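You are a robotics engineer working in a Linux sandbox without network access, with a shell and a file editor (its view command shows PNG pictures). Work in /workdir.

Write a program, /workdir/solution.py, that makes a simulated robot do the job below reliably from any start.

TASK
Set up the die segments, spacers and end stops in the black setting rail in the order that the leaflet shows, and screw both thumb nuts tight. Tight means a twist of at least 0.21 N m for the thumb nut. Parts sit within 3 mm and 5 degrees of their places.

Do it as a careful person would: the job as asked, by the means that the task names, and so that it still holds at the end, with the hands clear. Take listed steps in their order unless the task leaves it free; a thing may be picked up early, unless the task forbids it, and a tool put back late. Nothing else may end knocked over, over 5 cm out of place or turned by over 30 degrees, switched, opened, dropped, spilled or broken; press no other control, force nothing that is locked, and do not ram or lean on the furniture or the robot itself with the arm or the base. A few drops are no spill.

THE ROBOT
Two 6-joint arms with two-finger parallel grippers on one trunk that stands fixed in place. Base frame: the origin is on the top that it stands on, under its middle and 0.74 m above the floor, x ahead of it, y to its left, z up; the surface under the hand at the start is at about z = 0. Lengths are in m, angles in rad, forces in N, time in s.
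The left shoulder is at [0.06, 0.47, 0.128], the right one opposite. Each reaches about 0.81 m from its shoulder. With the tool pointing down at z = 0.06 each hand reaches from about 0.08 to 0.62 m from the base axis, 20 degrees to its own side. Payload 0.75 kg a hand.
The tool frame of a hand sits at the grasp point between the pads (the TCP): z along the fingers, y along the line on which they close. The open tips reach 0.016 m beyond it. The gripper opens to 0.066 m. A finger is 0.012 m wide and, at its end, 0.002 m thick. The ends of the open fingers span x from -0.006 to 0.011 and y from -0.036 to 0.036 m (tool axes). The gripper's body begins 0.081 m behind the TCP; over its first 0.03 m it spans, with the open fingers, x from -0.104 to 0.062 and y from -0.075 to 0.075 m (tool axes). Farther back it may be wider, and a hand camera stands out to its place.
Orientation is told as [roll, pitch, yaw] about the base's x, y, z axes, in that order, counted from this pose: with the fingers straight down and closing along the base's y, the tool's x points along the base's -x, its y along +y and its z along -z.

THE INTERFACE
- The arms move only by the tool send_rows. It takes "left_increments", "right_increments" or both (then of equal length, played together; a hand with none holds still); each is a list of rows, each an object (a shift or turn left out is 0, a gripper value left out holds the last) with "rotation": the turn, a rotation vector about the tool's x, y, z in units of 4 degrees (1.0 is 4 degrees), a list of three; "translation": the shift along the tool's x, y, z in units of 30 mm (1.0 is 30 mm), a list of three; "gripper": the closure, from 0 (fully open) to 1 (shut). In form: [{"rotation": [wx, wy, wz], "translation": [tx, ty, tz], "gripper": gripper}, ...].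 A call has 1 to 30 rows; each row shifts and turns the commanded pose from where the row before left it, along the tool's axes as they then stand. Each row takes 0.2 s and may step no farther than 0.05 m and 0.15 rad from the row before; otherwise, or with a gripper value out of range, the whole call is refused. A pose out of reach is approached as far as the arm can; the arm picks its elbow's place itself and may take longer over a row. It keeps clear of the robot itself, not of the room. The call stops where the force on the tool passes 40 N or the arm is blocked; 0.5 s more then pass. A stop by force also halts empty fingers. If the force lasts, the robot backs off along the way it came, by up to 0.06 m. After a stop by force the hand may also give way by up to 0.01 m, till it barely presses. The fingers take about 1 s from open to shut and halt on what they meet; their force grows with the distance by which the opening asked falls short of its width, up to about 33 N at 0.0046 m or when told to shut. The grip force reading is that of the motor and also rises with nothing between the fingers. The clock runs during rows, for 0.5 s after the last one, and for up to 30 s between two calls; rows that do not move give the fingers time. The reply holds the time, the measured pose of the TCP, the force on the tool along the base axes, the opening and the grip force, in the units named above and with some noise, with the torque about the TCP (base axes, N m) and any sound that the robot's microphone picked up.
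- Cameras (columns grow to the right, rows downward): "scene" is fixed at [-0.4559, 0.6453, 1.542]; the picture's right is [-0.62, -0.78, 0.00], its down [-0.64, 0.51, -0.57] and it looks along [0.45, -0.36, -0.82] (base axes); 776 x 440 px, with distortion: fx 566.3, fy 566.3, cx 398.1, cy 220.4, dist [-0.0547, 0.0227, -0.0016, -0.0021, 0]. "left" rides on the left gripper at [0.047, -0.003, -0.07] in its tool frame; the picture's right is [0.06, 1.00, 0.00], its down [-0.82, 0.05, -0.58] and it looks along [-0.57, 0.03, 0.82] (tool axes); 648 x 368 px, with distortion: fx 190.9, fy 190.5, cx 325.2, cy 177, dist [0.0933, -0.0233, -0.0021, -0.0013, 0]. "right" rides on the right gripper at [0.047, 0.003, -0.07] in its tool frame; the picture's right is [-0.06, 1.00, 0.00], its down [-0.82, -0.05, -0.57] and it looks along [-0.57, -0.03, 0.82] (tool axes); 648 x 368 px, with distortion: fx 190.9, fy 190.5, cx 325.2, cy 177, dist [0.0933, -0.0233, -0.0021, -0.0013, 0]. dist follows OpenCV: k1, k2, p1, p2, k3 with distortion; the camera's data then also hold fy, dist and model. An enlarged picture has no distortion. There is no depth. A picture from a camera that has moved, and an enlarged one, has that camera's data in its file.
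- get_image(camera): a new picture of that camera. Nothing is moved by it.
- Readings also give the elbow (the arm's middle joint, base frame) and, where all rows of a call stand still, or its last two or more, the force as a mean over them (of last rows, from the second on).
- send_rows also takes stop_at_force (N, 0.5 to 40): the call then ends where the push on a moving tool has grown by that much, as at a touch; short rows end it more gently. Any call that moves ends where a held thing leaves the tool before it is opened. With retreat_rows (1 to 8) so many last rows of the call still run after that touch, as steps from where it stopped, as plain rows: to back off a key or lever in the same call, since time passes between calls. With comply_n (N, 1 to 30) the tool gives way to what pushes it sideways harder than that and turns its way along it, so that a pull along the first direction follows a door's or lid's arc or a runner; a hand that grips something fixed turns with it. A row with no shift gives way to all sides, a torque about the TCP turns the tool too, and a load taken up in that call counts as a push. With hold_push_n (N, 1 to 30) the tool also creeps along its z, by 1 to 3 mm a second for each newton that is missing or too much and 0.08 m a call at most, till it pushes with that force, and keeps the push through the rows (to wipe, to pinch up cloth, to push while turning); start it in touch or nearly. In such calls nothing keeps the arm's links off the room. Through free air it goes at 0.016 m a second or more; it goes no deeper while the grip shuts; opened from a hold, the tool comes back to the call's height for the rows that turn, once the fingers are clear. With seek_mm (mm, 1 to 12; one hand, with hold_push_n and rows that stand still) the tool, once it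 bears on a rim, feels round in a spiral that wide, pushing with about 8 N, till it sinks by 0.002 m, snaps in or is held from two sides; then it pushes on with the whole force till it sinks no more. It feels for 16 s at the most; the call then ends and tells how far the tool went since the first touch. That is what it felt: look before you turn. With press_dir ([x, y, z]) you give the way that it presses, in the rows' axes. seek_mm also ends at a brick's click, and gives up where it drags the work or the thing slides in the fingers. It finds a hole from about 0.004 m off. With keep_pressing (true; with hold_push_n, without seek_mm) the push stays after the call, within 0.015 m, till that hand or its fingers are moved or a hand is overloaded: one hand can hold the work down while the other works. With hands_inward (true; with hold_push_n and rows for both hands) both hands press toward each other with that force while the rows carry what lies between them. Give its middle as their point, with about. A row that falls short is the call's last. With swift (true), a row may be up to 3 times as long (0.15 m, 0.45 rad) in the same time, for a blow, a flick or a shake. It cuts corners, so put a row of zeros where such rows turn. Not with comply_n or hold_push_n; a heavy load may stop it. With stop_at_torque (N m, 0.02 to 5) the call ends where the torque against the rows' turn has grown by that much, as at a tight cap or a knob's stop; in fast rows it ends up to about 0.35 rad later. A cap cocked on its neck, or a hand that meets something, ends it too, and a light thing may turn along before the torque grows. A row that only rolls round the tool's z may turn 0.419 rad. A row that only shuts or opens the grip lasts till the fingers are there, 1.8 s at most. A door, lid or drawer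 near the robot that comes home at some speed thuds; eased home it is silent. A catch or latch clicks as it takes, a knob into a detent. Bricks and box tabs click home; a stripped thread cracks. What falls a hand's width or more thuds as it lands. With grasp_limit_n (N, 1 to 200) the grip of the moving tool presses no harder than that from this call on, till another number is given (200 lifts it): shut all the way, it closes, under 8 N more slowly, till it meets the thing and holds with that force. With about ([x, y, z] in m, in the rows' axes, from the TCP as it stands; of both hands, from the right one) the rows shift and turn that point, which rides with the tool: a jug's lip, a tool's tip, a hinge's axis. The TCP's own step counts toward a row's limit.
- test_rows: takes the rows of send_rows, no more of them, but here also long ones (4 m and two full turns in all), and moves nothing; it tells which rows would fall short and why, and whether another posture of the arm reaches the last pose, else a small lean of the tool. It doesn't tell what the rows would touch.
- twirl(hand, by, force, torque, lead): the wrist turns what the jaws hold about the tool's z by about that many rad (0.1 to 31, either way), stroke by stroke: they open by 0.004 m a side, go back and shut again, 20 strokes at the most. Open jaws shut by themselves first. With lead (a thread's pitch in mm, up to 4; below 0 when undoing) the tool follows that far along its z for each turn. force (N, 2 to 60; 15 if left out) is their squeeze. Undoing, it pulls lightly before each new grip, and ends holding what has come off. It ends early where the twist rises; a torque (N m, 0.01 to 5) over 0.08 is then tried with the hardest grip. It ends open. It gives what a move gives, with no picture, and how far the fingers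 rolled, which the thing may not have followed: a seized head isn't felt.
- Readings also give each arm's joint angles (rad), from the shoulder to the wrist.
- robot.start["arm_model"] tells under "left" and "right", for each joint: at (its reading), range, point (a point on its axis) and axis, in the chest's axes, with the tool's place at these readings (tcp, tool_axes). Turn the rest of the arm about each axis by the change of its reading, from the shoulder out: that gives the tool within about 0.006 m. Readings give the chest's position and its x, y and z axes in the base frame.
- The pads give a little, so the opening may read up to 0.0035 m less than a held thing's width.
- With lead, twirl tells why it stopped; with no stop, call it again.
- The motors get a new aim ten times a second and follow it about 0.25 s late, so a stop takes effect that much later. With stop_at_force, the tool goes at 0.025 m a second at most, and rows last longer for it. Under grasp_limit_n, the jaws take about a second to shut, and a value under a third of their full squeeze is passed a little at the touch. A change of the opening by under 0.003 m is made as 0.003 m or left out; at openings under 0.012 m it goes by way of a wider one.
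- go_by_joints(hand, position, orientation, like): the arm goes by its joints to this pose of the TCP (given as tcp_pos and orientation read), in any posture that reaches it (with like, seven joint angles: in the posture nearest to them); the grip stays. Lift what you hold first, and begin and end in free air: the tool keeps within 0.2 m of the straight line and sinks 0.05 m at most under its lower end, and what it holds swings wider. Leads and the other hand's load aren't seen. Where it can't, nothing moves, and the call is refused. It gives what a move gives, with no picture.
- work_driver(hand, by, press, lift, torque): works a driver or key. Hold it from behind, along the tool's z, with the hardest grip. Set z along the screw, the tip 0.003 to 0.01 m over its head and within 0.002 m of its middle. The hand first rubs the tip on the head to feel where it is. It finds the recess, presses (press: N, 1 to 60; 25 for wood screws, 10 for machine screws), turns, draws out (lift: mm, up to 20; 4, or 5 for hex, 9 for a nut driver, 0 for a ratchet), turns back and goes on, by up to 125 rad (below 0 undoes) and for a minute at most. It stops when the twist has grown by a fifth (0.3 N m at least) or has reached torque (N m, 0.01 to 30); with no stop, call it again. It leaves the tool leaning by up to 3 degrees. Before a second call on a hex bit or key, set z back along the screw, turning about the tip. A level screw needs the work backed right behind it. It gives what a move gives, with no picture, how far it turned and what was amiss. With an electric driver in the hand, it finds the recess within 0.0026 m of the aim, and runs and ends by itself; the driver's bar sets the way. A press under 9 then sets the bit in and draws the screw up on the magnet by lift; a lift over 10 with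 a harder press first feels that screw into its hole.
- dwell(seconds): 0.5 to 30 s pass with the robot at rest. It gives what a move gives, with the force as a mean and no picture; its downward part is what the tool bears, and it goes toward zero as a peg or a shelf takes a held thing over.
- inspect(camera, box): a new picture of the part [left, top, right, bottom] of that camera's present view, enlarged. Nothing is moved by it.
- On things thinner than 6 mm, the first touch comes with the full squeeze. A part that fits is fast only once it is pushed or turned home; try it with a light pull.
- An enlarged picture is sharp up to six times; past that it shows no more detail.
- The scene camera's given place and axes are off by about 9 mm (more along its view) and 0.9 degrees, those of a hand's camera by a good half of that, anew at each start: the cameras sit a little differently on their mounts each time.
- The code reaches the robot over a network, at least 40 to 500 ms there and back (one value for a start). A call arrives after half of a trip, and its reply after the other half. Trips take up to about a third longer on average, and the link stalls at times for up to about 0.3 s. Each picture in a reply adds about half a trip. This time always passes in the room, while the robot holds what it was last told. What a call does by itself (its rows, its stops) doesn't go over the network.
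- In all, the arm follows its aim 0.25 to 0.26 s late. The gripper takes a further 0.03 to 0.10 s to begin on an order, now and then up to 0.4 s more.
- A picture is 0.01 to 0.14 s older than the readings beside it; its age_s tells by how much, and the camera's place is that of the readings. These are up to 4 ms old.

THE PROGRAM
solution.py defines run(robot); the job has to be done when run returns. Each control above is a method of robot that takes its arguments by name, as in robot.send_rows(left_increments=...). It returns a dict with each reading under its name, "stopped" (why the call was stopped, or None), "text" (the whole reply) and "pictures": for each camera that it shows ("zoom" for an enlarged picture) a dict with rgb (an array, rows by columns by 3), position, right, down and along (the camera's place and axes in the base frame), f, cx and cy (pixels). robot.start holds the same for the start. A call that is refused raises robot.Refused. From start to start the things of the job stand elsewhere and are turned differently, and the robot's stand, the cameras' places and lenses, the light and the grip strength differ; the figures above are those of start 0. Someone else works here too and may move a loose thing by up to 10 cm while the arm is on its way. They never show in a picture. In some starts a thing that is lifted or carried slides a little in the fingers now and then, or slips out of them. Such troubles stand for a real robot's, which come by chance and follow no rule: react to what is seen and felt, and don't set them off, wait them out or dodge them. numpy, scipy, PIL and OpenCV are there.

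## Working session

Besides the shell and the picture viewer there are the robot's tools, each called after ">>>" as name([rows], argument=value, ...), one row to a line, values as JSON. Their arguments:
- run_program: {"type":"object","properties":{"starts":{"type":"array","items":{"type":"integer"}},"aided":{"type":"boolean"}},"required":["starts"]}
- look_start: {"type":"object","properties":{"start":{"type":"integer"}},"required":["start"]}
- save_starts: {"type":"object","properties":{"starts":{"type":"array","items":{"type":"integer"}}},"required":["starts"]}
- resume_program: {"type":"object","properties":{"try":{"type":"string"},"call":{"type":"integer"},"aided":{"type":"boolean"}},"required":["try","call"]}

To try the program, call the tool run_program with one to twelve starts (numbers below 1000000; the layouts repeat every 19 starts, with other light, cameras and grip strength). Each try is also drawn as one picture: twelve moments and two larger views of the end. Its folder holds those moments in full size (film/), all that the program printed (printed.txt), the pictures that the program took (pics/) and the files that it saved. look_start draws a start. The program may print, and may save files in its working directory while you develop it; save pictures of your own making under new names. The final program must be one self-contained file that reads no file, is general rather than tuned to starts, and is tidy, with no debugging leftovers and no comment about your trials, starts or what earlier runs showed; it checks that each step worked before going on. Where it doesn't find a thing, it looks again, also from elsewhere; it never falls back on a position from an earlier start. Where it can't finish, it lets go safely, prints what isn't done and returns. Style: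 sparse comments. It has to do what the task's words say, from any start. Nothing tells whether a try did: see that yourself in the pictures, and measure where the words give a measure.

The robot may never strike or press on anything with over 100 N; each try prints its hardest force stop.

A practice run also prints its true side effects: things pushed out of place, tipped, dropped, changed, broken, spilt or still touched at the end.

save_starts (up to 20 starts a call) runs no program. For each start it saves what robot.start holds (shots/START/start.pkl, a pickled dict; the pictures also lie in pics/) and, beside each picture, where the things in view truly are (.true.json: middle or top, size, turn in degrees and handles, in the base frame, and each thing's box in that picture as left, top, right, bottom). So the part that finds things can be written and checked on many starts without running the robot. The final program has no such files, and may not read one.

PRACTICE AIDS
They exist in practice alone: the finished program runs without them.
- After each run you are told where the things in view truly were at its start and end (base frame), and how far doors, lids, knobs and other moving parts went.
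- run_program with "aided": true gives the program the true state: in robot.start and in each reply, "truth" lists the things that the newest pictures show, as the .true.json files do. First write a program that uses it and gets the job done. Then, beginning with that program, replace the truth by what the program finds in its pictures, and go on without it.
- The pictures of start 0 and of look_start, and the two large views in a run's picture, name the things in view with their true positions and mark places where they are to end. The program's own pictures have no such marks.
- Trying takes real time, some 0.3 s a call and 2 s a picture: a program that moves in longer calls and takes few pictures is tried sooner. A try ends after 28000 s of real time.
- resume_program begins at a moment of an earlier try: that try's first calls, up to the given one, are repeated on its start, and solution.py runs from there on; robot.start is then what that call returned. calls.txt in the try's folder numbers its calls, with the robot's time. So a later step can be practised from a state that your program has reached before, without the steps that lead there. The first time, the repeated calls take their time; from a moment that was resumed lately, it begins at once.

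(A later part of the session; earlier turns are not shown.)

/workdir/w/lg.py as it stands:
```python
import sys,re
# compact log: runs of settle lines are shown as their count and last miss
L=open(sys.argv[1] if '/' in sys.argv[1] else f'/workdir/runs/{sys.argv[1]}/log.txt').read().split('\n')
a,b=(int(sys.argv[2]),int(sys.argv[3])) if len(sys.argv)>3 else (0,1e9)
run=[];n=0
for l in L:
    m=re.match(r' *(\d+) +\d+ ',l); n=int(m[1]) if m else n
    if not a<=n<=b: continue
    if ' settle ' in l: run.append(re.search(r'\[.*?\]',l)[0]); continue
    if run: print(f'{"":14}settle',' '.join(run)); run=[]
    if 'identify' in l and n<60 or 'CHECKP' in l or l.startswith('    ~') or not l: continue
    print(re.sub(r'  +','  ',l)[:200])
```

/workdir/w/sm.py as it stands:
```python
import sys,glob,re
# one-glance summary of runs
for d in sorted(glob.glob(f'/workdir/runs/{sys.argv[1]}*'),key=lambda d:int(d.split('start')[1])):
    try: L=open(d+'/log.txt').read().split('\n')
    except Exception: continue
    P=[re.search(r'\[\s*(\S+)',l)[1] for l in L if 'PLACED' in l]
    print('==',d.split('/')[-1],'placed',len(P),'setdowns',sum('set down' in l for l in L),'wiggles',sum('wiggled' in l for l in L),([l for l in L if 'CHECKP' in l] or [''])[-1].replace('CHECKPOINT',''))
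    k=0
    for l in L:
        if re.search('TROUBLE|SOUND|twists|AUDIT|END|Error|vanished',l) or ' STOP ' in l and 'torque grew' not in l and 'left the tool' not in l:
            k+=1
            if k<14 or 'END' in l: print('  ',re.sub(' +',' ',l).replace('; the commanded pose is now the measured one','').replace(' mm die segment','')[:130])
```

>>> run_program(starts=[1,5,8,11,12,13,14,15], aided=true)

```text
start 1: the program ran to its end; ended at 936 s after 582 calls; force stops 0; side effects: none; picture: runs/015_start1/film.png
truly, at the start (base frame, m): end stop middle [0.268, 0.412, 0.047], turned -90.0 degrees; long yellow die segment middle [0.211, 0.398, 0.031], turned 29.0 degrees; short yellow die segment middle [0.267, 0.349, 0.044], turned -90.0 degrees; middle yellow die segment middle [0.265, 0.496, 0.031], turned 149.0 degrees; spacer block middle [0.222, 0.236, 0.022], turned 170.0 degrees; middle blue die segment middle [0.186, 0.003, 0.031], turned -140.0 degrees; long blue die segment middle [0.166, 0.294, 0.031], turned 131.0 degrees; short blue die segment middle [0.352, 0.371, 0.044], turned -90.0 degrees; spacer block middle [0.197, -0.24, 0.022], turned 53.0 degrees; short green die segment middle [0.267, -0.408, 0.044], turned -90.0 degrees; middle green die segment middle [0.191, -0.422, 0.031], turned -86.0 degrees; long green die segment middle [0.391, -0.194, 0.031], turned -168.0 degrees; end stop middle [0.268, -0.472, 0.047], turned -90.0 degrees; thumb nut middle [0.169, -0.129, 0.009], turned -138.0 degrees; thumb nut middle [0.253, -0.029, 0.009], turned 178.0 degrees; longest yellow die segment middle [0.352, 0.302, 0.044], turned -90.0 degrees
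truly, at the end (base frame, m): end stop middle [0.31, 0.13, 0.047], turned 90.0 degrees; long yellow die segment middle [0.31, 0.092, 0.044], turned -90.0 degrees; short yellow die segment middle [0.31, 0.065, 0.044], turned 90.0 degrees; middle yellow die segment middle [0.31, 0.045, 0.044], turned 90.0 degrees; spacer block middle [0.31, 0.022, 0.035], turned 90.0 degrees; middle blue die segment middle [0.31, 0.0, 0.044], turned -90.0 degrees; long blue die segment middle [0.31, -0.033, 0.044], turned 90.0 degrees; short blue die segment middle [0.31, -0.06, 0.044], turned -90.0 degrees; spacer block middle [0.31, -0.078, 0.035], turned 91.0 degrees; short green die segment middle [0.31, -0.098, 0.044], turned -90.0 degrees; middle green die segment middle [0.191, -0.422, 0.031], turned -86.0 degrees; long green die segment middle [0.391, -0.194, 0.031], turned -168.0 degrees; end stop middle [0.268, -0.472, 0.047], turned -90.0 degrees; thumb nut middle [0.169, -0.129, 0.009], turned -138.0 degrees; thumb nut middle [0.31, 0.13, 0.083], turned 160.0 degrees; longest green die segment middle [0.353, -0.46, 0.044], turned -90.0 degrees

start 5: the program ran to its end; ended at 424 s after 238 calls; force stops 0; side effects: none; picture: runs/015_start5/film.png
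truly, at the start (base frame, m): end stop middle [0.318, 0.412, 0.047], turned -90.0 degrees; long yellow die segment middle [0.177, -0.002, 0.031], turned 145.0 degrees; short yellow die segment middle [0.317, 0.349, 0.044], turned -90.0 degrees; middle yellow die segment middle [0.228, 0.348, 0.031], turned 12.0 degrees; spacer block middle [0.27, 0.315, 0.022], turned 167.0 degrees; middle blue die segment middle [0.438, -0.062, 0.031], turned -95.0 degrees; long blue die segment middle [0.176, 0.113, 0.031], turned -133.0 degrees; short blue die segment middle [0.402, 0.371, 0.044], turned -90.0 degrees; spacer block middle [0.245, -0.372, 0.022], turned -30.0 degrees; short green die segment middle [0.317, -0.408, 0.044], turned -90.0 degrees; middle green die segment middle [0.266, -0.277, 0.031], turned 130.0 degrees; long green die segment middle [0.453, 0.009, 0.031], turned 29.0 degrees; end stop middle [0.318, -0.472, 0.047], turned -90.0 degrees; thumb nut middle [0.299, -0.08, 0.009], turned 75.0 degrees; thumb nut middle [0.276, -0.15, 0.009], turned 146.0 degrees; longest yellow die segment middle [0.402, 0.302, 0.044], turned -90.0 degrees
truly, at the end (base frame, m): end stop middle [0.36, 0.13, 0.047], turned -90.0 degrees; long yellow die segment middle [0.177, -0.002, 0.031], turned 145.0 degrees; short yellow die segment middle [0.317, 0.349, 0.044], turned -90.0 degrees; middle yellow die segment middle [0.228, 0.348, 0.031], turned 12.0 degrees; spacer block middle [0.27, 0.315, 0.022], turned 167.0 degrees; middle blue die segment middle [0.438, -0.062, 0.031], turned -95.0 degrees; long blue die segment middle [0.176, 0.113, 0.031], turned -133.0 degrees; short blue die segment middle [0.402, 0.371, 0.044], turned -90.0 degrees; spacer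 block middle [0.245, -0.372, 0.022], turned -30.0 degrees; short green die segment middle [0.317, -0.408, 0.044], turned -90.0 degrees; middle green die segment middle [0.266, -0.277, 0.031], turned 130.0 degrees; long green die segment middle [0.453, 0.009, 0.031], turned 29.0 degrees; end stop middle [0.318, -0.472, 0.047], turned -90.0 degrees; thumb nut middle [0.489, 0.122, 0.015], turned -56.0 degrees; thumb nut middle [0.276, -0.15, 0.009], turned 146.0 degrees; longest green die segment middle [0.403, -0.46, 0.044], turned -90.0 degrees

start 8: the program ran to its end; ended at 1126 s after 697 calls; force stops 0; side effects: none; picture: runs/015_start8/film.png
truly, at the start (base frame, m): end stop middle [0.317, 0.412, 0.047], turned -90.0 degrees; long yellow die segment middle [0.26, -0.085, 0.031], turned -109.0 degrees; short yellow die segment middle [0.317, 0.349, 0.044], turned -90.0 degrees; middle yellow die segment middle [0.314, 0.495, 0.031], turned 139.0 degrees; spacer block middle [0.356, 0.295, 0.028], turned 3.0 degrees; middle blue die segment middle [0.241, -0.284, 0.031], turned -6.0 degrees; long blue die segment middle [0.252, 0.286, 0.031], turned 12.0 degrees; short blue die segment middle [0.402, 0.371, 0.044], turned -90.0 degrees; spacer block middle [0.235, -0.215, 0.022], turned 151.0 degrees; short green die segment middle [0.318, -0.408, 0.044], turned -90.0 degrees; middle green die segment middle [0.171, -0.158, 0.031], turned -122.0 degrees; long green die segment middle [0.471, -0.038, 0.031], turned -147.0 degrees; end stop middle [0.318, -0.472, 0.047], turned -90.0 degrees; thumb nut middle [0.118, 0.111, 0.009], turned -54.0 degrees; thumb nut middle [0.201, -0.359, 0.009], turned 28.0 degrees; longest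 yellow die segment middle [0.402, 0.302, 0.044], turned -90.0 degrees
truly, at the end (base frame, m): end stop middle [0.36, 0.13, 0.047], turned -90.0 degrees; long yellow die segment middle [0.36, 0.092, 0.044], turned 90.0 degrees; short yellow die segment middle [0.36, 0.065, 0.044], turned -90.0 degrees; middle yellow die segment middle [0.36, 0.045, 0.044], turned 90.0 degrees; spacer block middle [0.36, 0.022, 0.035], turned -90.0 degrees; middle blue die segment middle [0.36, 0.0, 0.044], turned -90.0 degrees; long blue die segment middle [0.36, -0.033, 0.044], turned 90.0 degrees; short blue die segment middle [0.36, -0.061, 0.044], turned 90.0 degrees; spacer block middle [0.36, -0.079, 0.035], turned -90.0 degrees; short green die segment middle [0.36, -0.096, 0.044], turned -90.0 degrees; middle green die segment middle [0.36, -0.118, 0.044], turned -90.0 degrees; long green die segment middle [0.36, -0.15, 0.044], turned -90.0 degrees; end stop middle [0.36, -0.189, 0.047], turned 90.0 degrees; thumb nut middle [0.36, 0.13, 0.083], turned -40.0 degrees; thumb nut middle [0.36, -0.19, 0.083], turned 80.0 degrees; longest green die segment middle [0.403, -0.46, 0.044], turned -90.0 degrees

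start 11: the program ran to its end; ended at 886 s after 610 calls; force stops 0; side effects: none; picture: runs/015_start11/film.png
truly, at the start (base frame, m): end stop middle [0.318, 0.412, 0.047], turned -90.0 degrees; long yellow die segment middle [0.419, 0.061, 0.031], turned 71.0 degrees; short yellow die segment middle [0.317, 0.349, 0.044], turned -90.0 degrees; middle yellow die segment middle [0.501, 0.43, 0.031], turned 150.0 degrees; spacer block middle [0.288, 0.173, 0.022], turned 101.0 degrees; middle blue die segment middle [0.476, -0.314, 0.031], turned -78.0 degrees; long blue die segment middle [0.452, -0.042, 0.031], turned 2.0 degrees; short blue die segment middle [0.402, 0.371, 0.044], turned -90.0 degrees; spacer block middle [0.454, -0.448, 0.022], turned 38.0 degrees; short green die segment middle [0.317, -0.408, 0.044], turned -90.0 degrees; middle green die segment middle [0.267, -0.507, 0.031], turned 1.0 degrees; long green die segment middle [0.241, -0.226, 0.031], turned 101.0 degrees; end stop middle [0.318, -0.472, 0.047], turned -90.0 degrees; thumb nut middle [0.215, -0.11, 0.009], turned 134.0 degrees; thumb nut middle [0.283, -0.06, 0.009], turned 118.0 degrees; longest yellow die segment middle [0.402, 0.302, 0.044], turned -90.0 degrees
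truly, at the end (base frame, m): end stop middle [0.36, 0.129, 0.047], turned -90.0 degrees; long yellow die segment middle [0.36, 0.091, 0.044], turned 90.0 degrees; short yellow die segment middle [0.36, 0.064, 0.044], turned -90.0 degrees; middle yellow die segment middle [0.36, 0.044, 0.044], turned 90.0 degrees; spacer block middle [0.36, 0.021, 0.035], turned -90.0 degrees; middle blue die segment middle [0.36, -0.001, 0.044], turned 90.0 degrees; long blue die segment middle [0.36, -0.034, 0.044], turned 91.0 degrees; short blue die segment middle [0.36, -0.062, 0.044], turned 90.0 degrees; spacer block middle [0.36, -0.079, 0.035], turned 90.0 degrees; short green die segment middle [0.36, -0.097, 0.044], turned -90.0 degrees; middle green die segment middle [0.36, -0.117, 0.044], turned 90.0 degrees; long green die segment middle [0.36, -0.151, 0.044], turned -90.0 degrees; end stop middle [0.36, -0.19, 0.047], turned -90.0 degrees; thumb nut middle [0.36, -0.19, 0.083], turned 142.0 degrees; thumb nut middle [0.36, 0.13, 0.083], turned 161.0 degrees; longest green die segment middle [0.403, -0.46, 0.044], turned -90.0 degrees

start 12: the program ran to its end; ended at 938 s after 653 calls; force stops 0; side effects: none; picture: runs/015_start12/film.png
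truly, at the start (base frame, m): end stop middle [0.317, 0.412, 0.047], turned -90.0 degrees; long yellow die segment middle [0.379, 0.508, 0.031], turned 148.0 degrees; short yellow die segment middle [0.317, 0.349, 0.044], turned -90.0 degrees; middle yellow die segment middle [0.272, -0.025, 0.031], turned -137.0 degrees; spacer block middle [0.237, 0.36, 0.022], turned -120.0 degrees; middle blue die segment middle [0.429, -0.063, 0.031], turned 93.0 degrees; long blue die segment middle [0.263, 0.089, 0.012], turned 90.0 degrees; short blue die segment middle [0.402, 0.371, 0.044], turned -90.0 degrees; spacer block middle [0.263, -0.172, 0.01], turned 73.0 degrees; short green die segment middle [0.318, -0.408, 0.044], turned -90.0 degrees; middle green die segment middle [0.267, -0.226, 0.031], turned 45.0 degrees; long green die segment middle [0.183, -0.014, 0.031], turned 127.0 degrees; end stop middle [0.318, -0.472, 0.047], turned -90.0 degrees; thumb nut middle [0.192, -0.139, 0.009], turned -111.0 degrees; thumb nut middle [0.261, -0.127, 0.009], turned -24.0 degrees; longest blue die segment middle [0.403, -0.337, 0.044], turned -90.0 degrees
truly, at the end (base frame, m): end stop middle [0.36, 0.13, 0.047], turned -90.0 degrees; long yellow die segment middle [0.36, 0.092, 0.044], turned 89.0 degrees; short yellow die segment middle [0.36, 0.065, 0.044], turned -90.0 degrees; middle yellow die segment middle [0.36, 0.045, 0.044], turned 90.0 degrees; spacer block middle [0.36, 0.022, 0.035], turned 90.0 degrees; middle blue die segment middle [0.36, -0.001, 0.044], turned 90.0 degrees; long blue die segment middle [0.36, -0.034, 0.044], turned -90.0 degrees; short blue die segment middle [0.36, -0.062, 0.044], turned -90.0 degrees; spacer block middle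 [0.36, -0.08, 0.035], turned 90.0 degrees; short green die segment middle [0.36, -0.097, 0.044], turned -90.0 degrees; middle green die segment middle [0.36, -0.117, 0.044], turned 90.0 degrees; long green die segment middle [0.36, -0.15, 0.044], turned -90.0 degrees; end stop middle [0.36, -0.19, 0.047], turned -90.0 degrees; thumb nut middle [0.36, -0.19, 0.083], turned -100.0 degrees; thumb nut middle [0.36, 0.13, 0.083], turned -42.0 degrees; longest green die segment middle [0.403, -0.46, 0.044], turned -90.0 degrees

start 13: the program ran to its end; ended at 874 s after 658 calls; force stops 0; side effects: none; picture: runs/015_start13/film.png
truly, at the start (base frame, m): end stop middle [0.317, 0.512, 0.047], turned -90.0 degrees; long yellow die segment middle [0.224, 0.136, 0.031], turned 59.0 degrees; short yellow die segment middle [0.317, 0.449, 0.044], turned -90.0 degrees; middle yellow die segment middle [0.317, 0.153, 0.031], turned -3.0 degrees; spacer block middle [0.224, 0.337, 0.022], turned -91.0 degrees; middle blue die segment middle [0.496, -0.171, 0.031], turned -46.0 degrees; long blue die segment middle [0.263, 0.27, 0.031], turned 119.0 degrees; short blue die segment middle [0.402, 0.471, 0.044], turned -90.0 degrees; spacer block middle [0.278, -0.083, 0.022], turned 119.0 degrees; short green die segment middle [0.318, -0.308, 0.044], turned -90.0 degrees; middle green die segment middle [0.267, -0.264, 0.031], turned 28.0 degrees; long green die segment middle [0.21, -0.303, 0.031], turned 167.0 degrees; end stop middle [0.318, -0.372, 0.047], turned -90.0 degrees; thumb nut middle [0.461, 0.142, 0.009], turned -12.0 degrees; thumb nut middle [0.432, -0.046, 0.009], turned -63.0 degrees; longest blue die segment middle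 [0.403, -0.237, 0.044], turned -90.0 degrees
truly, at the end (base frame, m): end stop middle [0.36, 0.23, 0.047], turned 90.0 degrees; long yellow die segment middle [0.36, 0.192, 0.044], turned 90.0 degrees; short yellow die segment middle [0.36, 0.164, 0.044], turned 90.0 degrees; middle yellow die segment middle [0.36, 0.144, 0.044], turned -90.0 degrees; spacer block middle [0.36, 0.122, 0.035], turned 90.0 degrees; middle blue die segment middle [0.36, 0.099, 0.044], turned -90.0 degrees; long blue die segment middle [0.36, 0.067, 0.044], turned 90.0 degrees; short blue die segment middle [0.36, 0.039, 0.044], turned -90.0 degrees; spacer block middle [0.36, 0.022, 0.035], turned 90.0 degrees; short green die segment middle [0.36, 0.004, 0.044], turned -90.0 degrees; middle green die segment middle [0.36, -0.016, 0.044], turned 90.0 degrees; long green die segment middle [0.36, -0.049, 0.044], turned 90.0 degrees; end stop middle [0.36, -0.09, 0.047], turned -90.0 degrees; thumb nut middle [0.36, 0.23, 0.083], turned -117.0 degrees; thumb nut middle [0.36, -0.09, 0.083], turned -87.0 degrees; longest yellow die segment middle [0.402, 0.402, 0.044], turned -90.0 degrees

start 14: the program ran to its end; ended at 1656 s after 1126 calls; force stops 0; side effects: none; picture: runs/015_start14/film.png
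truly, at the start (base frame, m): end stop middle [0.267, 0.462, 0.047], turned -90.0 degrees; long yellow die segment middle [0.422, 0.04, 0.031], turned -178.0 degrees; short yellow die segment middle [0.267, 0.399, 0.044], turned -90.0 degrees; middle yellow die segment middle [0.423, 0.327, 0.031], turned -90.0 degrees; spacer block middle [0.165, 0.359, 0.022], turned -87.0 degrees; middle blue die segment middle [0.177, -0.123, 0.031], turned 159.0 degrees; long blue die segment middle [0.401, 0.163, 0.031], turned -16.0 degrees; short blue die segment middle [0.352, 0.421, 0.044], turned -90.0 degrees; spacer block middle [0.365, -0.174, 0.01], turned -123.0 degrees; short green die segment middle [0.268, -0.358, 0.044], turned -90.0 degrees; middle green die segment middle [0.163, -0.071, 0.031], turned -30.0 degrees; long green die segment middle [0.136, 0.06, 0.031], turned -15.0 degrees; end stop middle [0.268, -0.422, 0.047], turned -90.0 degrees; thumb nut middle [0.181, 0.158, 0.009], turned 127.0 degrees; thumb nut middle [0.239, -0.039, 0.009], turned -58.0 degrees; longest blue die segment middle [0.353, -0.287, 0.044], turned -90.0 degrees
truly, at the end (base frame, m): end stop middle [0.31, 0.179, 0.047], turned 90.0 degrees; long yellow die segment middle [0.31, 0.141, 0.044], turned -90.0 degrees; short yellow die segment middle [0.31, 0.114, 0.044], turned -90.0 degrees; middle yellow die segment middle [0.31, 0.094, 0.044], turned -90.0 degrees; spacer block middle [0.31, 0.071, 0.035], turned -90.0 degrees; middle blue die segment middle [0.31, 0.049, 0.044], turned 90.0 degrees; long blue die segment middle [0.31, 0.016, 0.044], turned -90.0 degrees; short blue die segment middle [0.31, -0.011, 0.044], turned -90.0 degrees; spacer block middle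 [0.31, -0.029, 0.035], turned -90.0 degrees; short green die segment middle [0.31, -0.047, 0.044], turned -91.0 degrees; middle green die segment middle [0.31, -0.067, 0.044], turned -91.0 degrees; long green die segment middle [0.31, -0.101, 0.044], turned -90.0 degrees; end stop middle [0.31, -0.14, 0.047], turned -90.0 degrees; thumb nut middle [0.31, 0.18, 0.083], turned 108.0 degrees; thumb nut middle [0.31, -0.14, 0.083], turned -138.0 degrees; longest green die segment middle [0.353, -0.41, 0.044], turned -90.0 degrees

start 15: the program ran to its end; ended at 1066 s after 674 calls; force stops 0; side effects: none; picture: runs/015_start15/film.png
truly, at the start (base frame, m): end stop middle [0.318, 0.412, 0.047], turned -90.0 degrees; long yellow die segment middle [0.211, 0.332, 0.031], turned 144.0 degrees; short yellow die segment middle [0.317, 0.349, 0.044], turned -90.0 degrees; middle yellow die segment middle [0.261, 0.413, 0.031], turned 156.0 degrees; spacer block middle [0.359, 0.316, 0.028], turned -133.0 degrees; middle blue die segment middle [0.324, -0.559, 0.031], turned 82.0 degrees; long blue die segment middle [0.262, 0.09, 0.031], turned -78.0 degrees; short blue die segment middle [0.402, 0.371, 0.044], turned -90.0 degrees; spacer block middle [0.362, -0.412, 0.028], turned 150.0 degrees; short green die segment middle [0.317, -0.408, 0.044], turned -90.0 degrees; middle green die segment middle [0.455, -0.436, 0.031], turned 82.0 degrees; long green die segment middle [0.265, -0.147, 0.031], turned -154.0 degrees; end stop middle [0.318, -0.472, 0.047], turned -90.0 degrees; thumb nut middle [0.437, -0.039, 0.009], turned -151.0 degrees; thumb nut middle [0.099, -0.106, 0.009], turned 145.0 degrees; longest yellow die segment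 middle [0.402, 0.302, 0.044], turned -90.0 degrees
truly, at the end (base frame, m): end stop middle [0.36, 0.13, 0.047], turned -90.0 degrees; long yellow die segment middle [0.36, 0.092, 0.044], turned 90.0 degrees; short yellow die segment middle [0.36, 0.065, 0.044], turned -90.0 degrees; middle yellow die segment middle [0.36, 0.045, 0.044], turned 90.0 degrees; spacer block middle [0.36, 0.022, 0.035], turned 90.0 degrees; middle blue die segment middle [0.36, -0.002, 0.044], turned 90.0 degrees; long blue die segment middle [0.36, -0.035, 0.044], turned -90.0 degrees; short blue die segment middle [0.36, -0.062, 0.044], turned -90.0 degrees; spacer block middle [0.36, -0.08, 0.035], turned -90.0 degrees; short green die segment middle [0.36, -0.097, 0.044], turned -90.0 degrees; middle green die segment middle [0.36, -0.117, 0.044], turned 90.0 degrees; long green die segment middle [0.36, -0.15, 0.044], turned 90.0 degrees; end stop middle [0.36, -0.191, 0.047], turned 90.0 degrees; thumb nut middle [0.36, 0.13, 0.083], turned -177.0 degrees; thumb nut middle [0.36, -0.19, 0.083], turned 127.0 degrees; longest green die segment middle [0.403, -0.46, 0.044], turned -90.0 degrees
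```

```bash
cd /workdir; python3 w/sm.py 015
```

```text
== 015_start1 placed 11 setdowns 0 wiggles 0  581   932  real 732 cpu 67
    160 289 twists 0.02 0.02 0.02 0.16 0.23 0.36 0.45 opening 26.90
    397 601 TROUBLE the right arm: stopped in row 5 (right hand): the held thing left the tool
    447 668 STOP send_rows None time: 667.9 | left_tcp_pos: [0.2813, 0.5926, 0.2303] | left_orientation: [-0.017, -0.016, -0.173] | l
    447 668 TROUBLE the right arm: out of reach
    461 693 STOP send_rows None time: 692.8 | left_tcp_pos: [0.2813, 0.5925, 0.2303] | left_orientation: [-0.017, -0.016, -0.173] | l
    461 693 TROUBLE the right arm: out of reach
    475 713 STOP send_rows None time: 713.0 | left_tcp_pos: [0.2813, 0.5925, 0.2303] | left_orientation: [-0.017, -0.016, -0.173] | l
    475 713 TROUBLE the right arm: out of reach
    490 743 STOP send_rows None time: 742.8 | left_tcp_pos: [0.2813, 0.5925, 0.2303] | left_orientation: [-0.017, -0.016, -0.173] | l
    490 743 TROUBLE the right arm: out of reach
    501 762 TROUBLE the green 25 cannot be gripped
    510 776 TROUBLE the green 25 cannot be gripped
    521 805 TROUBLE the green 25 cannot be gripped
    582 936 END ['green 25', 'green 40', 'end stop', 'thumb nut']
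== 015_start5 placed 1 setdowns 1 wiggles 2  236   413  real 420 cpu 74
    136 240 TROUBLE the thumb nut is not where it was
    146 255 TROUBLE the thumb nut cannot be gripped
    155 272 TROUBLE the thumb nut cannot be gripped
    164 288 TROUBLE the thumb nut cannot be gripped
    173 304 TROUBLE the thumb nut cannot be gripped
    182 319 TROUBLE the thumb nut cannot be gripped
    191 335 TROUBLE the thumb nut cannot be gripped
    200 351 TROUBLE the thumb nut cannot be gripped
    209 366 TROUBLE the thumb nut cannot be gripped
    218 382 TROUBLE the thumb nut cannot be gripped
    227 397 TROUBLE the thumb nut cannot be gripped
    236 413 TROUBLE the thumb nut cannot be gripped
    238 424 END ['thumb nut', 'yellow 40', 'yellow 15', 'yellow 25', 'spacer', 'blue 25', 'blue 40', 'blue 15', 'spacer', 'green 15',
== 015_start8 placed 15 setdowns 2 wiggles 0  682  1092  real 899 cpu 69
    166 311 twists 0.11 0.11 0.13 0.20 0.23 0.21 0.16 opening 28.70
    177 322 twists 0.25 0.23 0.32 0.37 0.32 0.32 0.26 opening 29.00
    463 734 SOUND heard: thud
    463 734 TROUBLE the right arm: stopped in row 11 (right hand): the held thing left the tool
    679 1089 twists 0.24 0.33 0.42 0.42 opening 27.00
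    696 1120 AUDIT [-0.2 0.4 -0.7 -0.5 -1.4 -1.4 -1.3 -1.1 -1. -0.6 -0.3 0.2 0.5 -1. -0.1]
    697 1125 END []
== 015_start11 placed 15 setdowns 0 wiggles 1  595   856  real 708 cpu 50
    170 282 twists 0.06 0.11 0.06 0.15 0.25 0.27 0.35 opening 27.00
    182 293 twists 0.10 0.08 0.05 0.12 0.25 0.33 0.43 opening 27.00
    592 854 twists 0.27 0.31 0.36 0.45 opening 28.60
    609 881 AUDIT [0.1 -0.6 -0.8 -0.5 -1.1 -1.3 -0.7 -0.7 -1.2 -0.9 -0.8 0.3 0.5 0.3 0.2]
    610 886 END []
== 015_start12 placed 15 setdowns 3 wiggles 0  638   909  real 773 cpu 72
    181 306 twists 0.33 0.41 0.43 opening 28.10
    635 907 twists 0.14 0.24 0.40 0.42 opening 27.10
    652 933 AUDIT [-0.6 -0. -1.3 -0.9 -0.8 -1. -0.4 0.2 0.2 0.1 0.1 0.2 0.3 0.5 0.2]
    653 938 END []
== 015_start13 placed 15 setdowns 0 wiggles 0  643   845  real 692 cpu 51
    163 266 twists 0.33 0.29 0.24 0.23 0.20 0.21 0.13 opening 29.10
    174 275 twists 0.31 0.30 0.33 0.23 0.23 0.20 0.14 opening 29.10
    184 283 twists 0.36 0.35 0.29 0.29 0.22 opening 29.10
    527 695 TROUBLE the fingers did not get round the thumb nut
    625 830 twists 0.24 0.29 0.34 0.36 0.35 0.39 0.35 opening 27.70
    640 843 twists 0.18 0.25 0.36 0.44 opening 27.20
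    657 869 AUDIT [-0.1 -0.1 -0.3 -0.3 -1. -0.6 -0.5 -0.6 -1.2 -0.8 -0.3 -0.2 -0.4 1. 1.]
    658 874 END []
== 015_start14 placed 15 setdowns 1 wiggles 0 1111  1622  real 1221 cpu 83
    86 185 TROUBLE the left arm: stopped in row 8 (left hand): the held thing left the tool
    185 360 twists 0.04 0.11 0.11 0.11 0.08 0.10 0.14 opening 27.10
    202 379 twists 0.22 0.19 0.13 0.14 0.10 -0.01 opening 27.60
    214 392 twists 0.05 0.02 0.04 0.10 0.06 0.08 0.14 opening 27.10
    228 408 twists 0.23 0.13 0.00 opening 28.30
    244 426 twists 0.18 0.19 -0.00 opening 28.30
    255 438 twists 0.24 0.13 0.09 0.11 0.03 opening 27.80
    268 452 twists 0.06 0.22 0.09 0.08 0.15 0.09 0.22 opening 27.10
    284 470 twists 0.16 0.16 0.02 opening 28.50
    286 472 TROUBLE the thumb nut does not come tight
    311 514 twists 0.16 0.21 0.02 opening 28.30
    324 528 twists 0.17 -0.03 0.15 0.04 0.07 0.09 0.13 opening 27.10
    341 547 twists 0.20 0.14 0.08 0.06 0.05 opening 27.60
   1126 1656 END []
== 015_start15 placed 15 setdowns 1 wiggles 6  659  1033  real 823 cpu 64
    215 385 twists 0.30 0.29 0.24 0.25 0.23 -0.03 opening 28.90
    225 394 twists 0.30 0.29 0.31 0.23 0.24 0.10 opening 28.90
    234 403 twists 0.41 0.36 0.39 0.44 opening 28.90
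    656 1030 twists 0.18 0.21 0.26 0.34 0.33 0.42 0.40 opening 28.40
    673 1060 AUDIT [-1. -0.5 -0.9 -1.1 -1.4 -1.5 0.6 0. 0.7 0.4 0.3 0.2 -0.2 0.7 0.2]
    674 1066 END []
```

```bash
cd /workdir && python3 w/lg.py 015_start14 165 260 | cut -c1-150; awk '$1>=176 && $1<=230' runs/015_start14/calls.log | sed -E 's/q \[[^]]*, ([^],]*)\] c \[[^]]*, ([^],]*)\]/q5 \1 c5 \2/' | cut -c1-120
```

```text
 166  336  stroke 1.59 False 2.68 0.10 27.10
              settle [-0.4 -1.7 -3.7] [-0. 0. -0.3]
 170  342  nut thumb nut n 204 sup 0.87 moved [0.6 0.6 -0.8] [-0.1 0.1 0.] at [-159.2 0.6 83.8]
 172  346  STOP send_rows stopped in row 4 (left hand): the torque grew by the amount asked; the commanded pose is now the measured one time: 345.9 | 
 172  346  stroke 0.79 True -2.30 -0.03 27.80
              settle [-1. 1. 0.4] [1.4 0.7 0.4] [0.3 -0.5 -0.7]
 177  350  nut thumb nut n 202 sup 0.89 moved [0.6 0.7 -0.3] [-0.2 0.2 0.] at [-159.2 0.7 83.5]
 185  360  twists 0.04 0.11 0.11 0.11 0.08 0.10 0.14 opening 27.10
              settle [-1.3 0.7 -2.] [-0.1 0.1 0.2]
 189  363  nut thumb nut n 204 sup 0.87 moved [0.7 0.7 0.3] [-0.2 0.2 0.] at [-159.1 0.7 83.8]
 191  367  STOP send_rows stopped in row 3 (left hand): the torque grew by the amount asked; the commanded pose is now the measured one time: 367.1 | 
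 191  367  stroke 0.79 True -2.36 -0.07 27.40
              settle [-1.8 0.6 0.5] [-0.2 0.2 -0.]
 195  370  nut thumb nut n 202 sup 0.88 moved [0.7 0.7 -0.2] [-0.2 0.2 0.] at [-159.1 0.7 83.6]
 202  379  twists 0.22 0.19 0.13 0.14 0.10 -0.01 opening 27.60
              settle [1.6 0.8 -1.1] [-0.1 0.4 -0.8]
 206  382  nut thumb nut n 202 sup 0.88 moved [0.9 0.5 -0.] [-0. 0.3 0.] at [-158.9 0.5 83.6]
 214  392  twists 0.05 0.02 0.04 0.10 0.06 0.08 0.14 opening 27.10
              settle [-1.8 0. -0.] [0.4 0.4 0.5]
 218  395  nut thumb nut n 202 sup 0.87 moved [0.7 0.5 0.] [0.1 0.2 0.] at [-159.1 0.5 83.6]
 220  399  STOP send_rows stopped in row 3 (left hand): the torque grew by the amount asked; the commanded pose is now the measured one time: 398.8 | 
 220  399  stroke 0.63 True -2.37 -0.07 27.60
              settle [0.4 1.2 0.3] [0.3 0.4 -0.1]
 224  403  nut thumb nut n 204 sup 0.86 moved [0.8 0.6 0.1] [-0. 0.2 0.] at [-159. 0.6 83.7]
 228  408  twists 0.23 0.13 0.00 opening 28.30
              settle [-0.7 -0.4 -0.1]
 231  410  nut thumb nut n 203 sup 0.88 moved [0.8 0.5 0.1] [-0. 0.2 0.] at [-159. 0.5 83.9]
 233  414  STOP send_rows stopped in row 3 (left hand): the torque grew by the amount asked; the commanded pose is now the measured one time: 414.1 | 
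 233  414  stroke 0.86 True -2.36 -0.02 27.60
              settle [-1.2 0.8 -0.1] [0.7 -0.9 -0.6] [-0.6 1.7 -1.1] [-0.8 1.2 -1.] [0.3 0.1 0.4]
 240  421  nut thumb nut n 203 sup 0.88 moved [0.7 0.5 -0.2] [-0.2 0.2 0.] at [-159.1 0.5 83.7]
 244  426  twists 0.18 0.19 -0.00 opening 28.30
              settle [-0.6 -0.6 1.5] [0.4 -1. 0.7] [0.8 -0.3 -0.4]
 249  430  nut thumb nut n 204 sup 0.87 moved [0.7 0.5 -0.2] [-0.1 0.2 0.] at [-159.1 0.5 83.5]
 255  438  twists 0.24 0.13 0.09 0.11 0.03 opening 27.80
              settle [0.5 1.4 -0.8] [0.3 1.2 0.8] [-0.6 -0.2 -1.1]
 260  442  nut thumb nut n 204 sup 0.90 moved [0.7 0.6 0.1] [-0.2 0.2 0.] at [-159.1 0.6 83.6]
176 350.2 left send_rows [-157.31, 1.75, 95.82] q5 -2.7004 c5 -2.6927 w 43.7 0.0 F [5.7, -5.1, -0.4]
177 350.2 left inspect [-157.31, 1.75, 95.82] q5 -2.7004 c5 -2.6927 w 43.7 None F [5.7, -5.1, -0.4]
178 352.4 left send_rows [-156.2, 0.54, 96.06] q5 -2.6967 c5 -2.6927 w 29.0 28.1 F [4.1, -6.0, 0.7]
179 353.5 left send_rows [-155.77, 0.34, 96.07] q5 -2.6672 c5 -2.6577 w 28.5 27.2 F [4.7, -8.7, 0.5]
180 354.5 left send_rows [-155.54, 0.27, 96.17] q5 -2.6417 c5 -2.6227 w 28.3 28.5 F [2.9, -4.3, -0.2]
181 355.6 left send_rows [-155.41, 0.06, 96.28] q5 -2.6039 c5 -2.5877 w 28.1 27.8 F [2.8, -4.6, 0.0]
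182 356.6 left send_rows [-155.17, -0.15, 96.39] q5 -2.5657 c5 -2.5527 w 27.8 27.9 F [3.5, -5.3, 0.6]
183 357.7 left send_rows [-155.05, -0.24, 96.39] q5 -2.5351 c5 -2.5177 w 27.6 27.8 F [2.5, -5.0, -1.3]
184 358.7 left send_rows [-155.01, -0.36, 96.49] q5 -2.4934 c5 -2.4827 w 27.4 27.6 F [3.0, -3.8, 0.0]
185 359.7 left send_rows [-155.2, -0.53, 96.48] q5 -2.4719 c5 -2.4477 w 27.1 27.6 F [1.9, -1.5, -0.4]
186 361.0 left send_rows [-155.6, 0.01, 96.56] q5 -2.4602 c5 -2.4477 w 44.2 0.0 F [2.4, -2.4, -2.1]
187 362.0 left send_rows [-155.69, 0.46, 96.86] q5 -2.6851 c5 -2.6875 w 44.2 0.0 F [1.4, -1.3, -3.2]
188 363.1 left send_rows [-156.91, 1.12, 94.63] q5 -2.6981 c5 -2.6984 w 44.2 0.0 F [-4.9, 4.8, -1.7]
189 363.1 left inspect [-156.91, 1.12, 94.63] q5 -2.6981 c5 -2.6984 w 44.2 None F [-4.9, 4.8, -1.7]
190 365.5 left send_rows [-156.3, 0.53, 94.52] q5 -2.6998 c5 -2.6984 w 29.2 20.8 F [-5.1, 3.8, 3.5]
191 367.1 left send_rows [-154.75, -0.46, 94.64] q5 -2.3625 c5 2.7016 w 27.4 16.2 F [0.2, 0.3, 0.1]
192 368.3 left send_rows [-154.94, -0.26, 94.62] q5 -2.3631 c5 -2.3625 w 44.2 0.1 F [0.3, 0.4, -0.4]
193 369.4 left send_rows [-155.2, 0.61, 94.62] q5 -2.6934 c5 -2.6994 w 44.2 0.0 F [-0.2, 0.3, 0.0]
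194 370.5 left send_rows [-156.81, 1.13, 95.21] q5 -2.7058 c5 -2.7033 w 44.2 0.0 F [5.8, -7.0, -0.3]
195 370.5 left inspect [-156.81, 1.13, 95.21] q5 -2.7058 c5 -2.7033 w 44.2 None F [5.8, -7.0, -0.3]
196 372.5 left send_rows [-157.91, 0.15, 95.43] q5 -2.7048 c5 -2.7033 w 29.0 28.0 F [4.3, -6.5, -0.4]
197 373.5 left send_rows [-157.89, 0.09, 95.43] q5 -2.685 c5 -2.6683 w 29.0 27.8 F [1.2, -3.1, 1.0]
198 374.6 left send_rows [-157.94, -0.0, 95.53] q5 -2.6511 c5 -2.6333 w 28.8 27.7 F [0.5, -4.6, -0.5]
199 375.6 left send_rows [-158.01, -0.1, 95.54] q5 -2.6161 c5 -2.5983 w 28.5 28.3 F [1.5, -3.0, 0.3]
200 376.6 left send_rows [-158.07, -0.11, 95.63] q5 -2.5817 c5 -2.5633 w 28.3 28.5 F [2.4, -3.6, 0.0]
201 377.7 left send_rows [-158.14, -0.22, 95.62] q5 -2.5456 c5 -2.5283 w 28.3 28.2 F [1.5, -2.9, -0.2]
202 378.7 left send_rows [-158.01, -0.35, 95.72] q5 -2.5 c5 -2.4933 w 27.6 27.9 F [3.0, -5.9, -0.1]
203 380.0 left send_rows [-158.51, -0.07, 95.9] q5 -2.4999 c5 -2.4933 w 43.7 0.2 F [2.4, -1.5, -2.6]
204 381.0 left send_rows [-158.59, 0.46, 96.11] q5 -2.6856 c5 -2.6934 w 43.7 0.0 F [0.7, -1.2, -2.7]
205 382.1 left send_rows [-156.91, 0.93, 95.8] q5 -2.706 c5 -2.6983 w 43.7 0.1 F [-3.3, 5.0, -0.6]
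206 382.1 left inspect [-156.91, 0.93, 95.8] q5 -2.706 c5 -2.6983 w 43.7 None F [-3.3, 5.0, -0.6]
207 384.2 left send_rows [-156.3, 0.61, 95.18] q5 -2.7055 c5 -2.6983 w 29.0 28.4 F [-4.5, 5.9, -0.2]
208 385.3 left send_rows [-156.07, 0.56, 95.2] q5 -2.6753 c5 -2.6633 w 28.8 28.1 F [-0.1, -0.3, 2.1]
209 386.3 left send_rows [-155.32, 0.45, 95.21] q5 -2.6374 c5 -2.6283 w 28.3 28.2 F [-5.2, 4.4, -0.1]
210 387.4 left send_rows [-154.89, 0.37, 95.21] q5 -2.6071 c5 -2.5933 w 28.1 27.7 F [-5.3, 3.0, 1.0]
211 388.4 left send_rows [-154.66, -0.03, 95.23] q5 -2.5708 c5 -2.5583 w 27.8 27.4 F [-5.5, 3.4, -1.2]
212 389.4 left send_rows [-154.43, -0.12, 95.23] q5 -2.5399 c5 -2.5233 w 27.6 28.0 F [-2.7, 0.1, 0.2]
213 390.5 left send_rows [-154.2, -0.33, 95.23] q5 -2.5026 c5 -2.4883 w 27.4 27.9 F [-2.7, 0.9, 0.7]
214 391.5 left send_rows [-154.28, -0.42, 95.23] q5 -2.4686 c5 -2.4533 w 27.1 27.9 F [-2.8, 1.4, 0.1]
215 392.8 left send_rows [-154.68, 0.45, 95.12] q5 -2.4619 c5 -2.4533 w 44.2 0.0 F [0.4, -2.0, 2.0]
216 393.8 left send_rows [-155.17, 1.19, 95.01] q5 -2.6807 c5 -2.6914 w 44.2 0.1 F [-0.3, 1.3, 0.7]
217 394.9 left send_rows [-157.4, 0.89, 94.51] q5 -2.6915 c5 -2.6953 w 44.2 0.1 F [5.4, -6.4, -0.8]
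218 394.9 left inspect [-157.4, 0.89, 94.51] q5 -2.6915 c5 -2.6953 w 44.2 None F [5.4, -6.4, -0.8]
219 397.3 left send_rows [-157.4, -0.0, 94.52] q5 -2.6942 c5 -2.6953 w 29.2 20.9 F [5.0, -6.4, 0.5]
220 398.8 left send_rows [-157.25, -0.65, 94.74] q5 -2.3657 c5 2.7047 w 27.6 16.5 F [-0.5, 1.1, 0.6]
221 400.5 left send_rows [-157.35, -0.53, 94.72] q5 -2.3755 c5 -2.3657 w 44.2 0.0 F [0.5, 1.3, -1.0]
222 401.5 left send_rows [-157.4, 0.08, 94.73] q5 -2.6904 c5 -2.6902 w 44.2 0.0 F [1.5, -1.8, 0.7]
223 402.6 left send_rows [-157.32, 0.92, 95.1] q5 -2.7063 c5 -2.7034 w 44.2 0.0 F [-5.5, 4.6, -0.9]
224 402.6 left inspect [-157.32, 0.92, 95.1] q5 -2.7063 c5 -2.7034 w 44.2 None F [-5.5, 4.6, -0.9]
225 404.8 left send_rows [-156.81, 0.33, 94.99] q5 -2.7094 c5 -2.7034 w 29.0 28.2 F [-5.8, 3.9, 0.1]
226 405.8 left send_rows [-156.69, 0.39, 94.97] q5 -2.6942 c5 -2.6684 w 29.0 28.3 F [-6.1, 3.9, 0.2]
227 406.8 left send_rows [-156.55, 0.29, 94.98] q5 -2.6603 c5 -2.6334 w 28.8 27.6 F [-3.8, 1.3, 0.0]
228 407.9 left send_rows [-155.8, 0.16, 95.29] q5 -2.615 c5 -2.5984 w 28.3 27.9 F [-1.8, -0.8, 4.1]
229 409.1 left send_rows [-156.1, 1.28, 95.2] q5 -2.6122 c5 -2.5984 w 44.4 0.0 F [-0.5, -1.0, 1.9]
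230 410.2 left send_rows [-156.28, 1.58, 95.19] q5 -2.6851 c5 -2.6861 w 44.4 0.0 F [-1.8, 1.8, 0.8]
```

```bash
cd /workdir && python3 w/lg.py 015_start13 510 545 | grep -v identify | cut -c1-190; echo; python3 w/lg.py 015_start5 78 150 | cut -c1-190; echo;  python3 w/lg.py 015_start1 436 502 | grep -E "FILL|picking|TROUBLE|settle|refit" | cut -c1-170
```

```text
 511  678  refit end stop n 181 sup 0.99 moved [0.8 -0.5 1.1] [-0.1 -0.1 -0.2] at [160.6 -0.5 48.]
 511  678  PLACED end stop [0.8 -0.6 1.1]
 511  678 FILL thumb nut [159.8 0. 74.] from [116.8 72.2 8.4] up [-0. 0. 1.]
 511  678  picking right cost 1.20 1.96 grip z [0. 0. -1.] y [-0.9 -0.5 0.]
 517  686  refit thumb nut n 217 sup 0.85 moved [-0.2 -0. 1.2] [0.3 0.1 0.3] at [116.6 72.2 9.6]
              settle [2.3 0.7 -2.1] [-1.5 2. 6.4] [5.2 -2.2 -5.2] [1.5 -0.3 -2.1] [-2.1 2.5 2.9] [-3.1 3.4 3.] [-1.4 1.8 0.3] [0.1 0.2 1.6] [0.3 0.2 -4.9] [0.9 -0.4 2.6] [1.5 -0.7 -4.4]
 527  695 TROUBLE the fingers did not get round the thumb nut
 537  709  stock 18 missing [] strangers []
 537  709 FILL thumb nut [159.8 0. 74.] from [116.6 72.2 9.6] up [-0. 0. 1.]
 537  709  picking right cost 1.02 1.78 grip z [0. 0. -1.] y [-0. -1. 0.]
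 542  716  refit thumb nut n 215 sup 0.82 moved [-0.4 -0.1 0.5] [0.1 0.2 0.1] at [116.2 72.1 10.1]

  84  168  refit thumb nut n 221 sup 0.92 moved [0.3 0. -0.] [-0. -0. 0.2] at [50.1 -60.5 9.]
              settle [2.1 -3.3 -5.9] [0.4 -1.1 -0.5] [0.5 1.3 -0.1] [0. 0.7 0.9]
  88  173  gripped 27.20 29.50
  90  175  held thumb nut n 174 sup 0.98 moved [0.1 -0.1 -0.9] [0.3 -0.6 0.] at [48.8 -60. 120.6]
  90  175  destination inf 4.91
  90  175  to [-84. -116.7 0.] [0. 0. 1.] False
  93  181  held thumb nut n 173 sup 0.89 moved [0.1 -0. -0.1] [0.2 0.2 0.1] at [-85.5 -116.5 24.8]
              settle [1.2 -0.5 0.1] [1.2 -0.5 -11.9] [-1.1 1.2 2.9] [-0.7 0.3 -0.1]
  96  184  set down [-0. -0.9 -0. -0. 0.2 0.1]
  99  187  refit thumb nut n 224 sup 0.85 moved [-0.7 -0.6 0.1] [0. 0. 0.4] at [-84.7 -118.3 9.1]
  99  187 FILL thumb nut [-159.8 0. 74.] from [-84.7 -118.3 9.1] up [0. -0. 1.]
  99  187  picking left cost 0.66 1.32 grip z [0. 0. -1.] y [-0.5 0.9 0.]
 106  203  refit thumb nut n 215 sup 0.90 moved [-0.2 -0.2 0.1] [0. -0. -0.1] at [-84.9 -118.5 9.1]
              settle [-2.6 2.2 -8.2] [-0.6 3. 0.9] [0.5 3. 0.6] [-1.3 1.3 -1.1] [-0. 0.7 -1.5]
 111  209  gripped 28.80 29.50
 113  212  held thumb nut n 206 sup 0.96 moved [-0.4 0. 0.4] [0.2 0.4 0.] at [-86.2 -119.6 123.1]
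 113  212  to [-159.8 0. 74.] [0. 0. 1.] True
 116  216  held thumb nut n 209 sup 0.92 moved [0. -0. -0.] [0.1 0.1 0.] at [-158. 0.8 114.4]
              settle [-2.2 0.1 0.8] [0.3 -0.2 1.3] [0.2 -0.2 -4.9] [0.1 0.1 -1.3] [0.4 0.3 1.7] [-0.4 0.2 0.1] [-0.4 0.2 -8.4] [-2. -2. -5.3] [-2.3 -2.3 -5.1]
 124  226  wiggled 1.00 [1. -0.2 -1.]
              settle [-1. 0.2 -5.] [-1.8 -0.2 -4.5] [-2.2 -0.4 -4.2]
 127  230  wiggled 1.80 [1.7 -1. -1.6]
              settle [-1.7 1. -4.4] [-2.9 0.4 -3.6] [-3.1 0.2 -3.4] [-3.1 0.2 -8.4] [-3.7 -0.7 -7.4] [-3.7 -0.7 -7.3] [-3.5 -0.7 -7.1] [-3.3 -0.6 -7.]
 136  240  refit thumb nut n 211 sup 0.19 moved [0.1 -0.9 -0.1] [0. -0. 0.3] at [-159.7 -0.9 90.9]
 136  240 TROUBLE the thumb nut is not where it was
 146  255  identify thumb nut [-155.1 129.9 14.] up [0.9 0.5 0.] sup 0.46 paint 1.39 merit 2277 rival 0.85 upright
 146  255  stock 18 missing [] strangers [(array([-116.6, 155.9, 51.9]), 37.5), (array([-252.6, -19.4, 55.7]), 37.0)]
 146  255 FILL thumb nut [-159.8 0. 74.] from [-155.1 129.9 14.] up [0.9 0.5 0.]
 146  255 TROUBLE the thumb nut cannot be gripped

              settle [1.4 -0.7 -0.8] [1.7 -0.3 -0.2] [1.2 0. -0.3] [-0.2 -0.3 -0.1]
 442  660  refit green 15  n 197 sup 0.88 moved [0.6 -0.5 -0.1] [-0.2 0.1 0.2] at [68.1 -0.5 43.4]
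 442  660 FILL green 25 mm die segment [87.4 0. 13.] from [392. -119.2 30.8] up [-0. -0. 1.]
 442  660  picking right cost 1.55 3.61 grip z [0.5 -0. -0.9] y [-0. -1. 0.]
 447  668 TROUBLE the right arm: out of reach
 457  682 FILL green 25 mm die segment [87.4 0. 13.] from [392. -119.2 30.8] up [-0. -0. 1.]
 457  682  picking right cost 1.55 3.61 grip z [0.5 -0. -0.9] y [-0. -1. 0.]
 461  693 TROUBLE the right arm: out of reach
 471  707 FILL green 25 mm die segment [87.4 0. 13.] from [392. -119.2 30.8] up [-0. -0. 1.]
 471  707  picking right cost 1.55 3.61 grip z [0.5 -0. -0.9] y [-0. -1. 0.]
 471  707  picking right cost 2.48 3.95 grip z [0.3 -0. -0.9] y [-0. -1. 0.]
 471  707  picking right cost 2.61 4.80 grip z [0.5 0. -0.9] y [0. 1. 0.]
 475  713 TROUBLE the right arm: out of reach
 486  733 FILL green 25 mm die segment [87.4 0. 13.] from [392. -119.2 30.8] up [-0. -0. 1.]
 486  733  picking right cost 1.55 3.61 grip z [0.5 -0. -0.9] y [-0. -1. 0.]
 486  733  picking right cost 2.48 3.95 grip z [0.3 -0. -0.9] y [-0. -1. 0.]
 486  733  picking right cost 2.61 4.80 grip z [0.5 0. -0.9] y [0. 1. 0.]
 490  743 TROUBLE the right arm: out of reach
 501  762 FILL green 25 mm die segment [87.4 0. 13.] from [392. -119.2 30.8] up [-0. -0. 1.]
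 501  762  picking right cost 1.55 3.61 grip z [0.5 -0. -0.9] y [-0. -1. 0.]
 501  762  picking right cost 2.48 3.95 grip z [0.3 -0. -0.9] y [-0. -1. 0.]
 501  762  picking right cost 2.61 4.80 grip z [0.5 0. -0.9] y [0. 1. 0.]
 501  762  picking right cost 3.60 5.06 grip z [0.3 0. -0.9] y [0. 1. 0.]
 501  762  picking right cost 1.98 5.07 grip z [0.6 -0. -0.8] y [-0. -1. 0.]
 501  762 TROUBLE the green 25 mm die segment cannot be gripped
```

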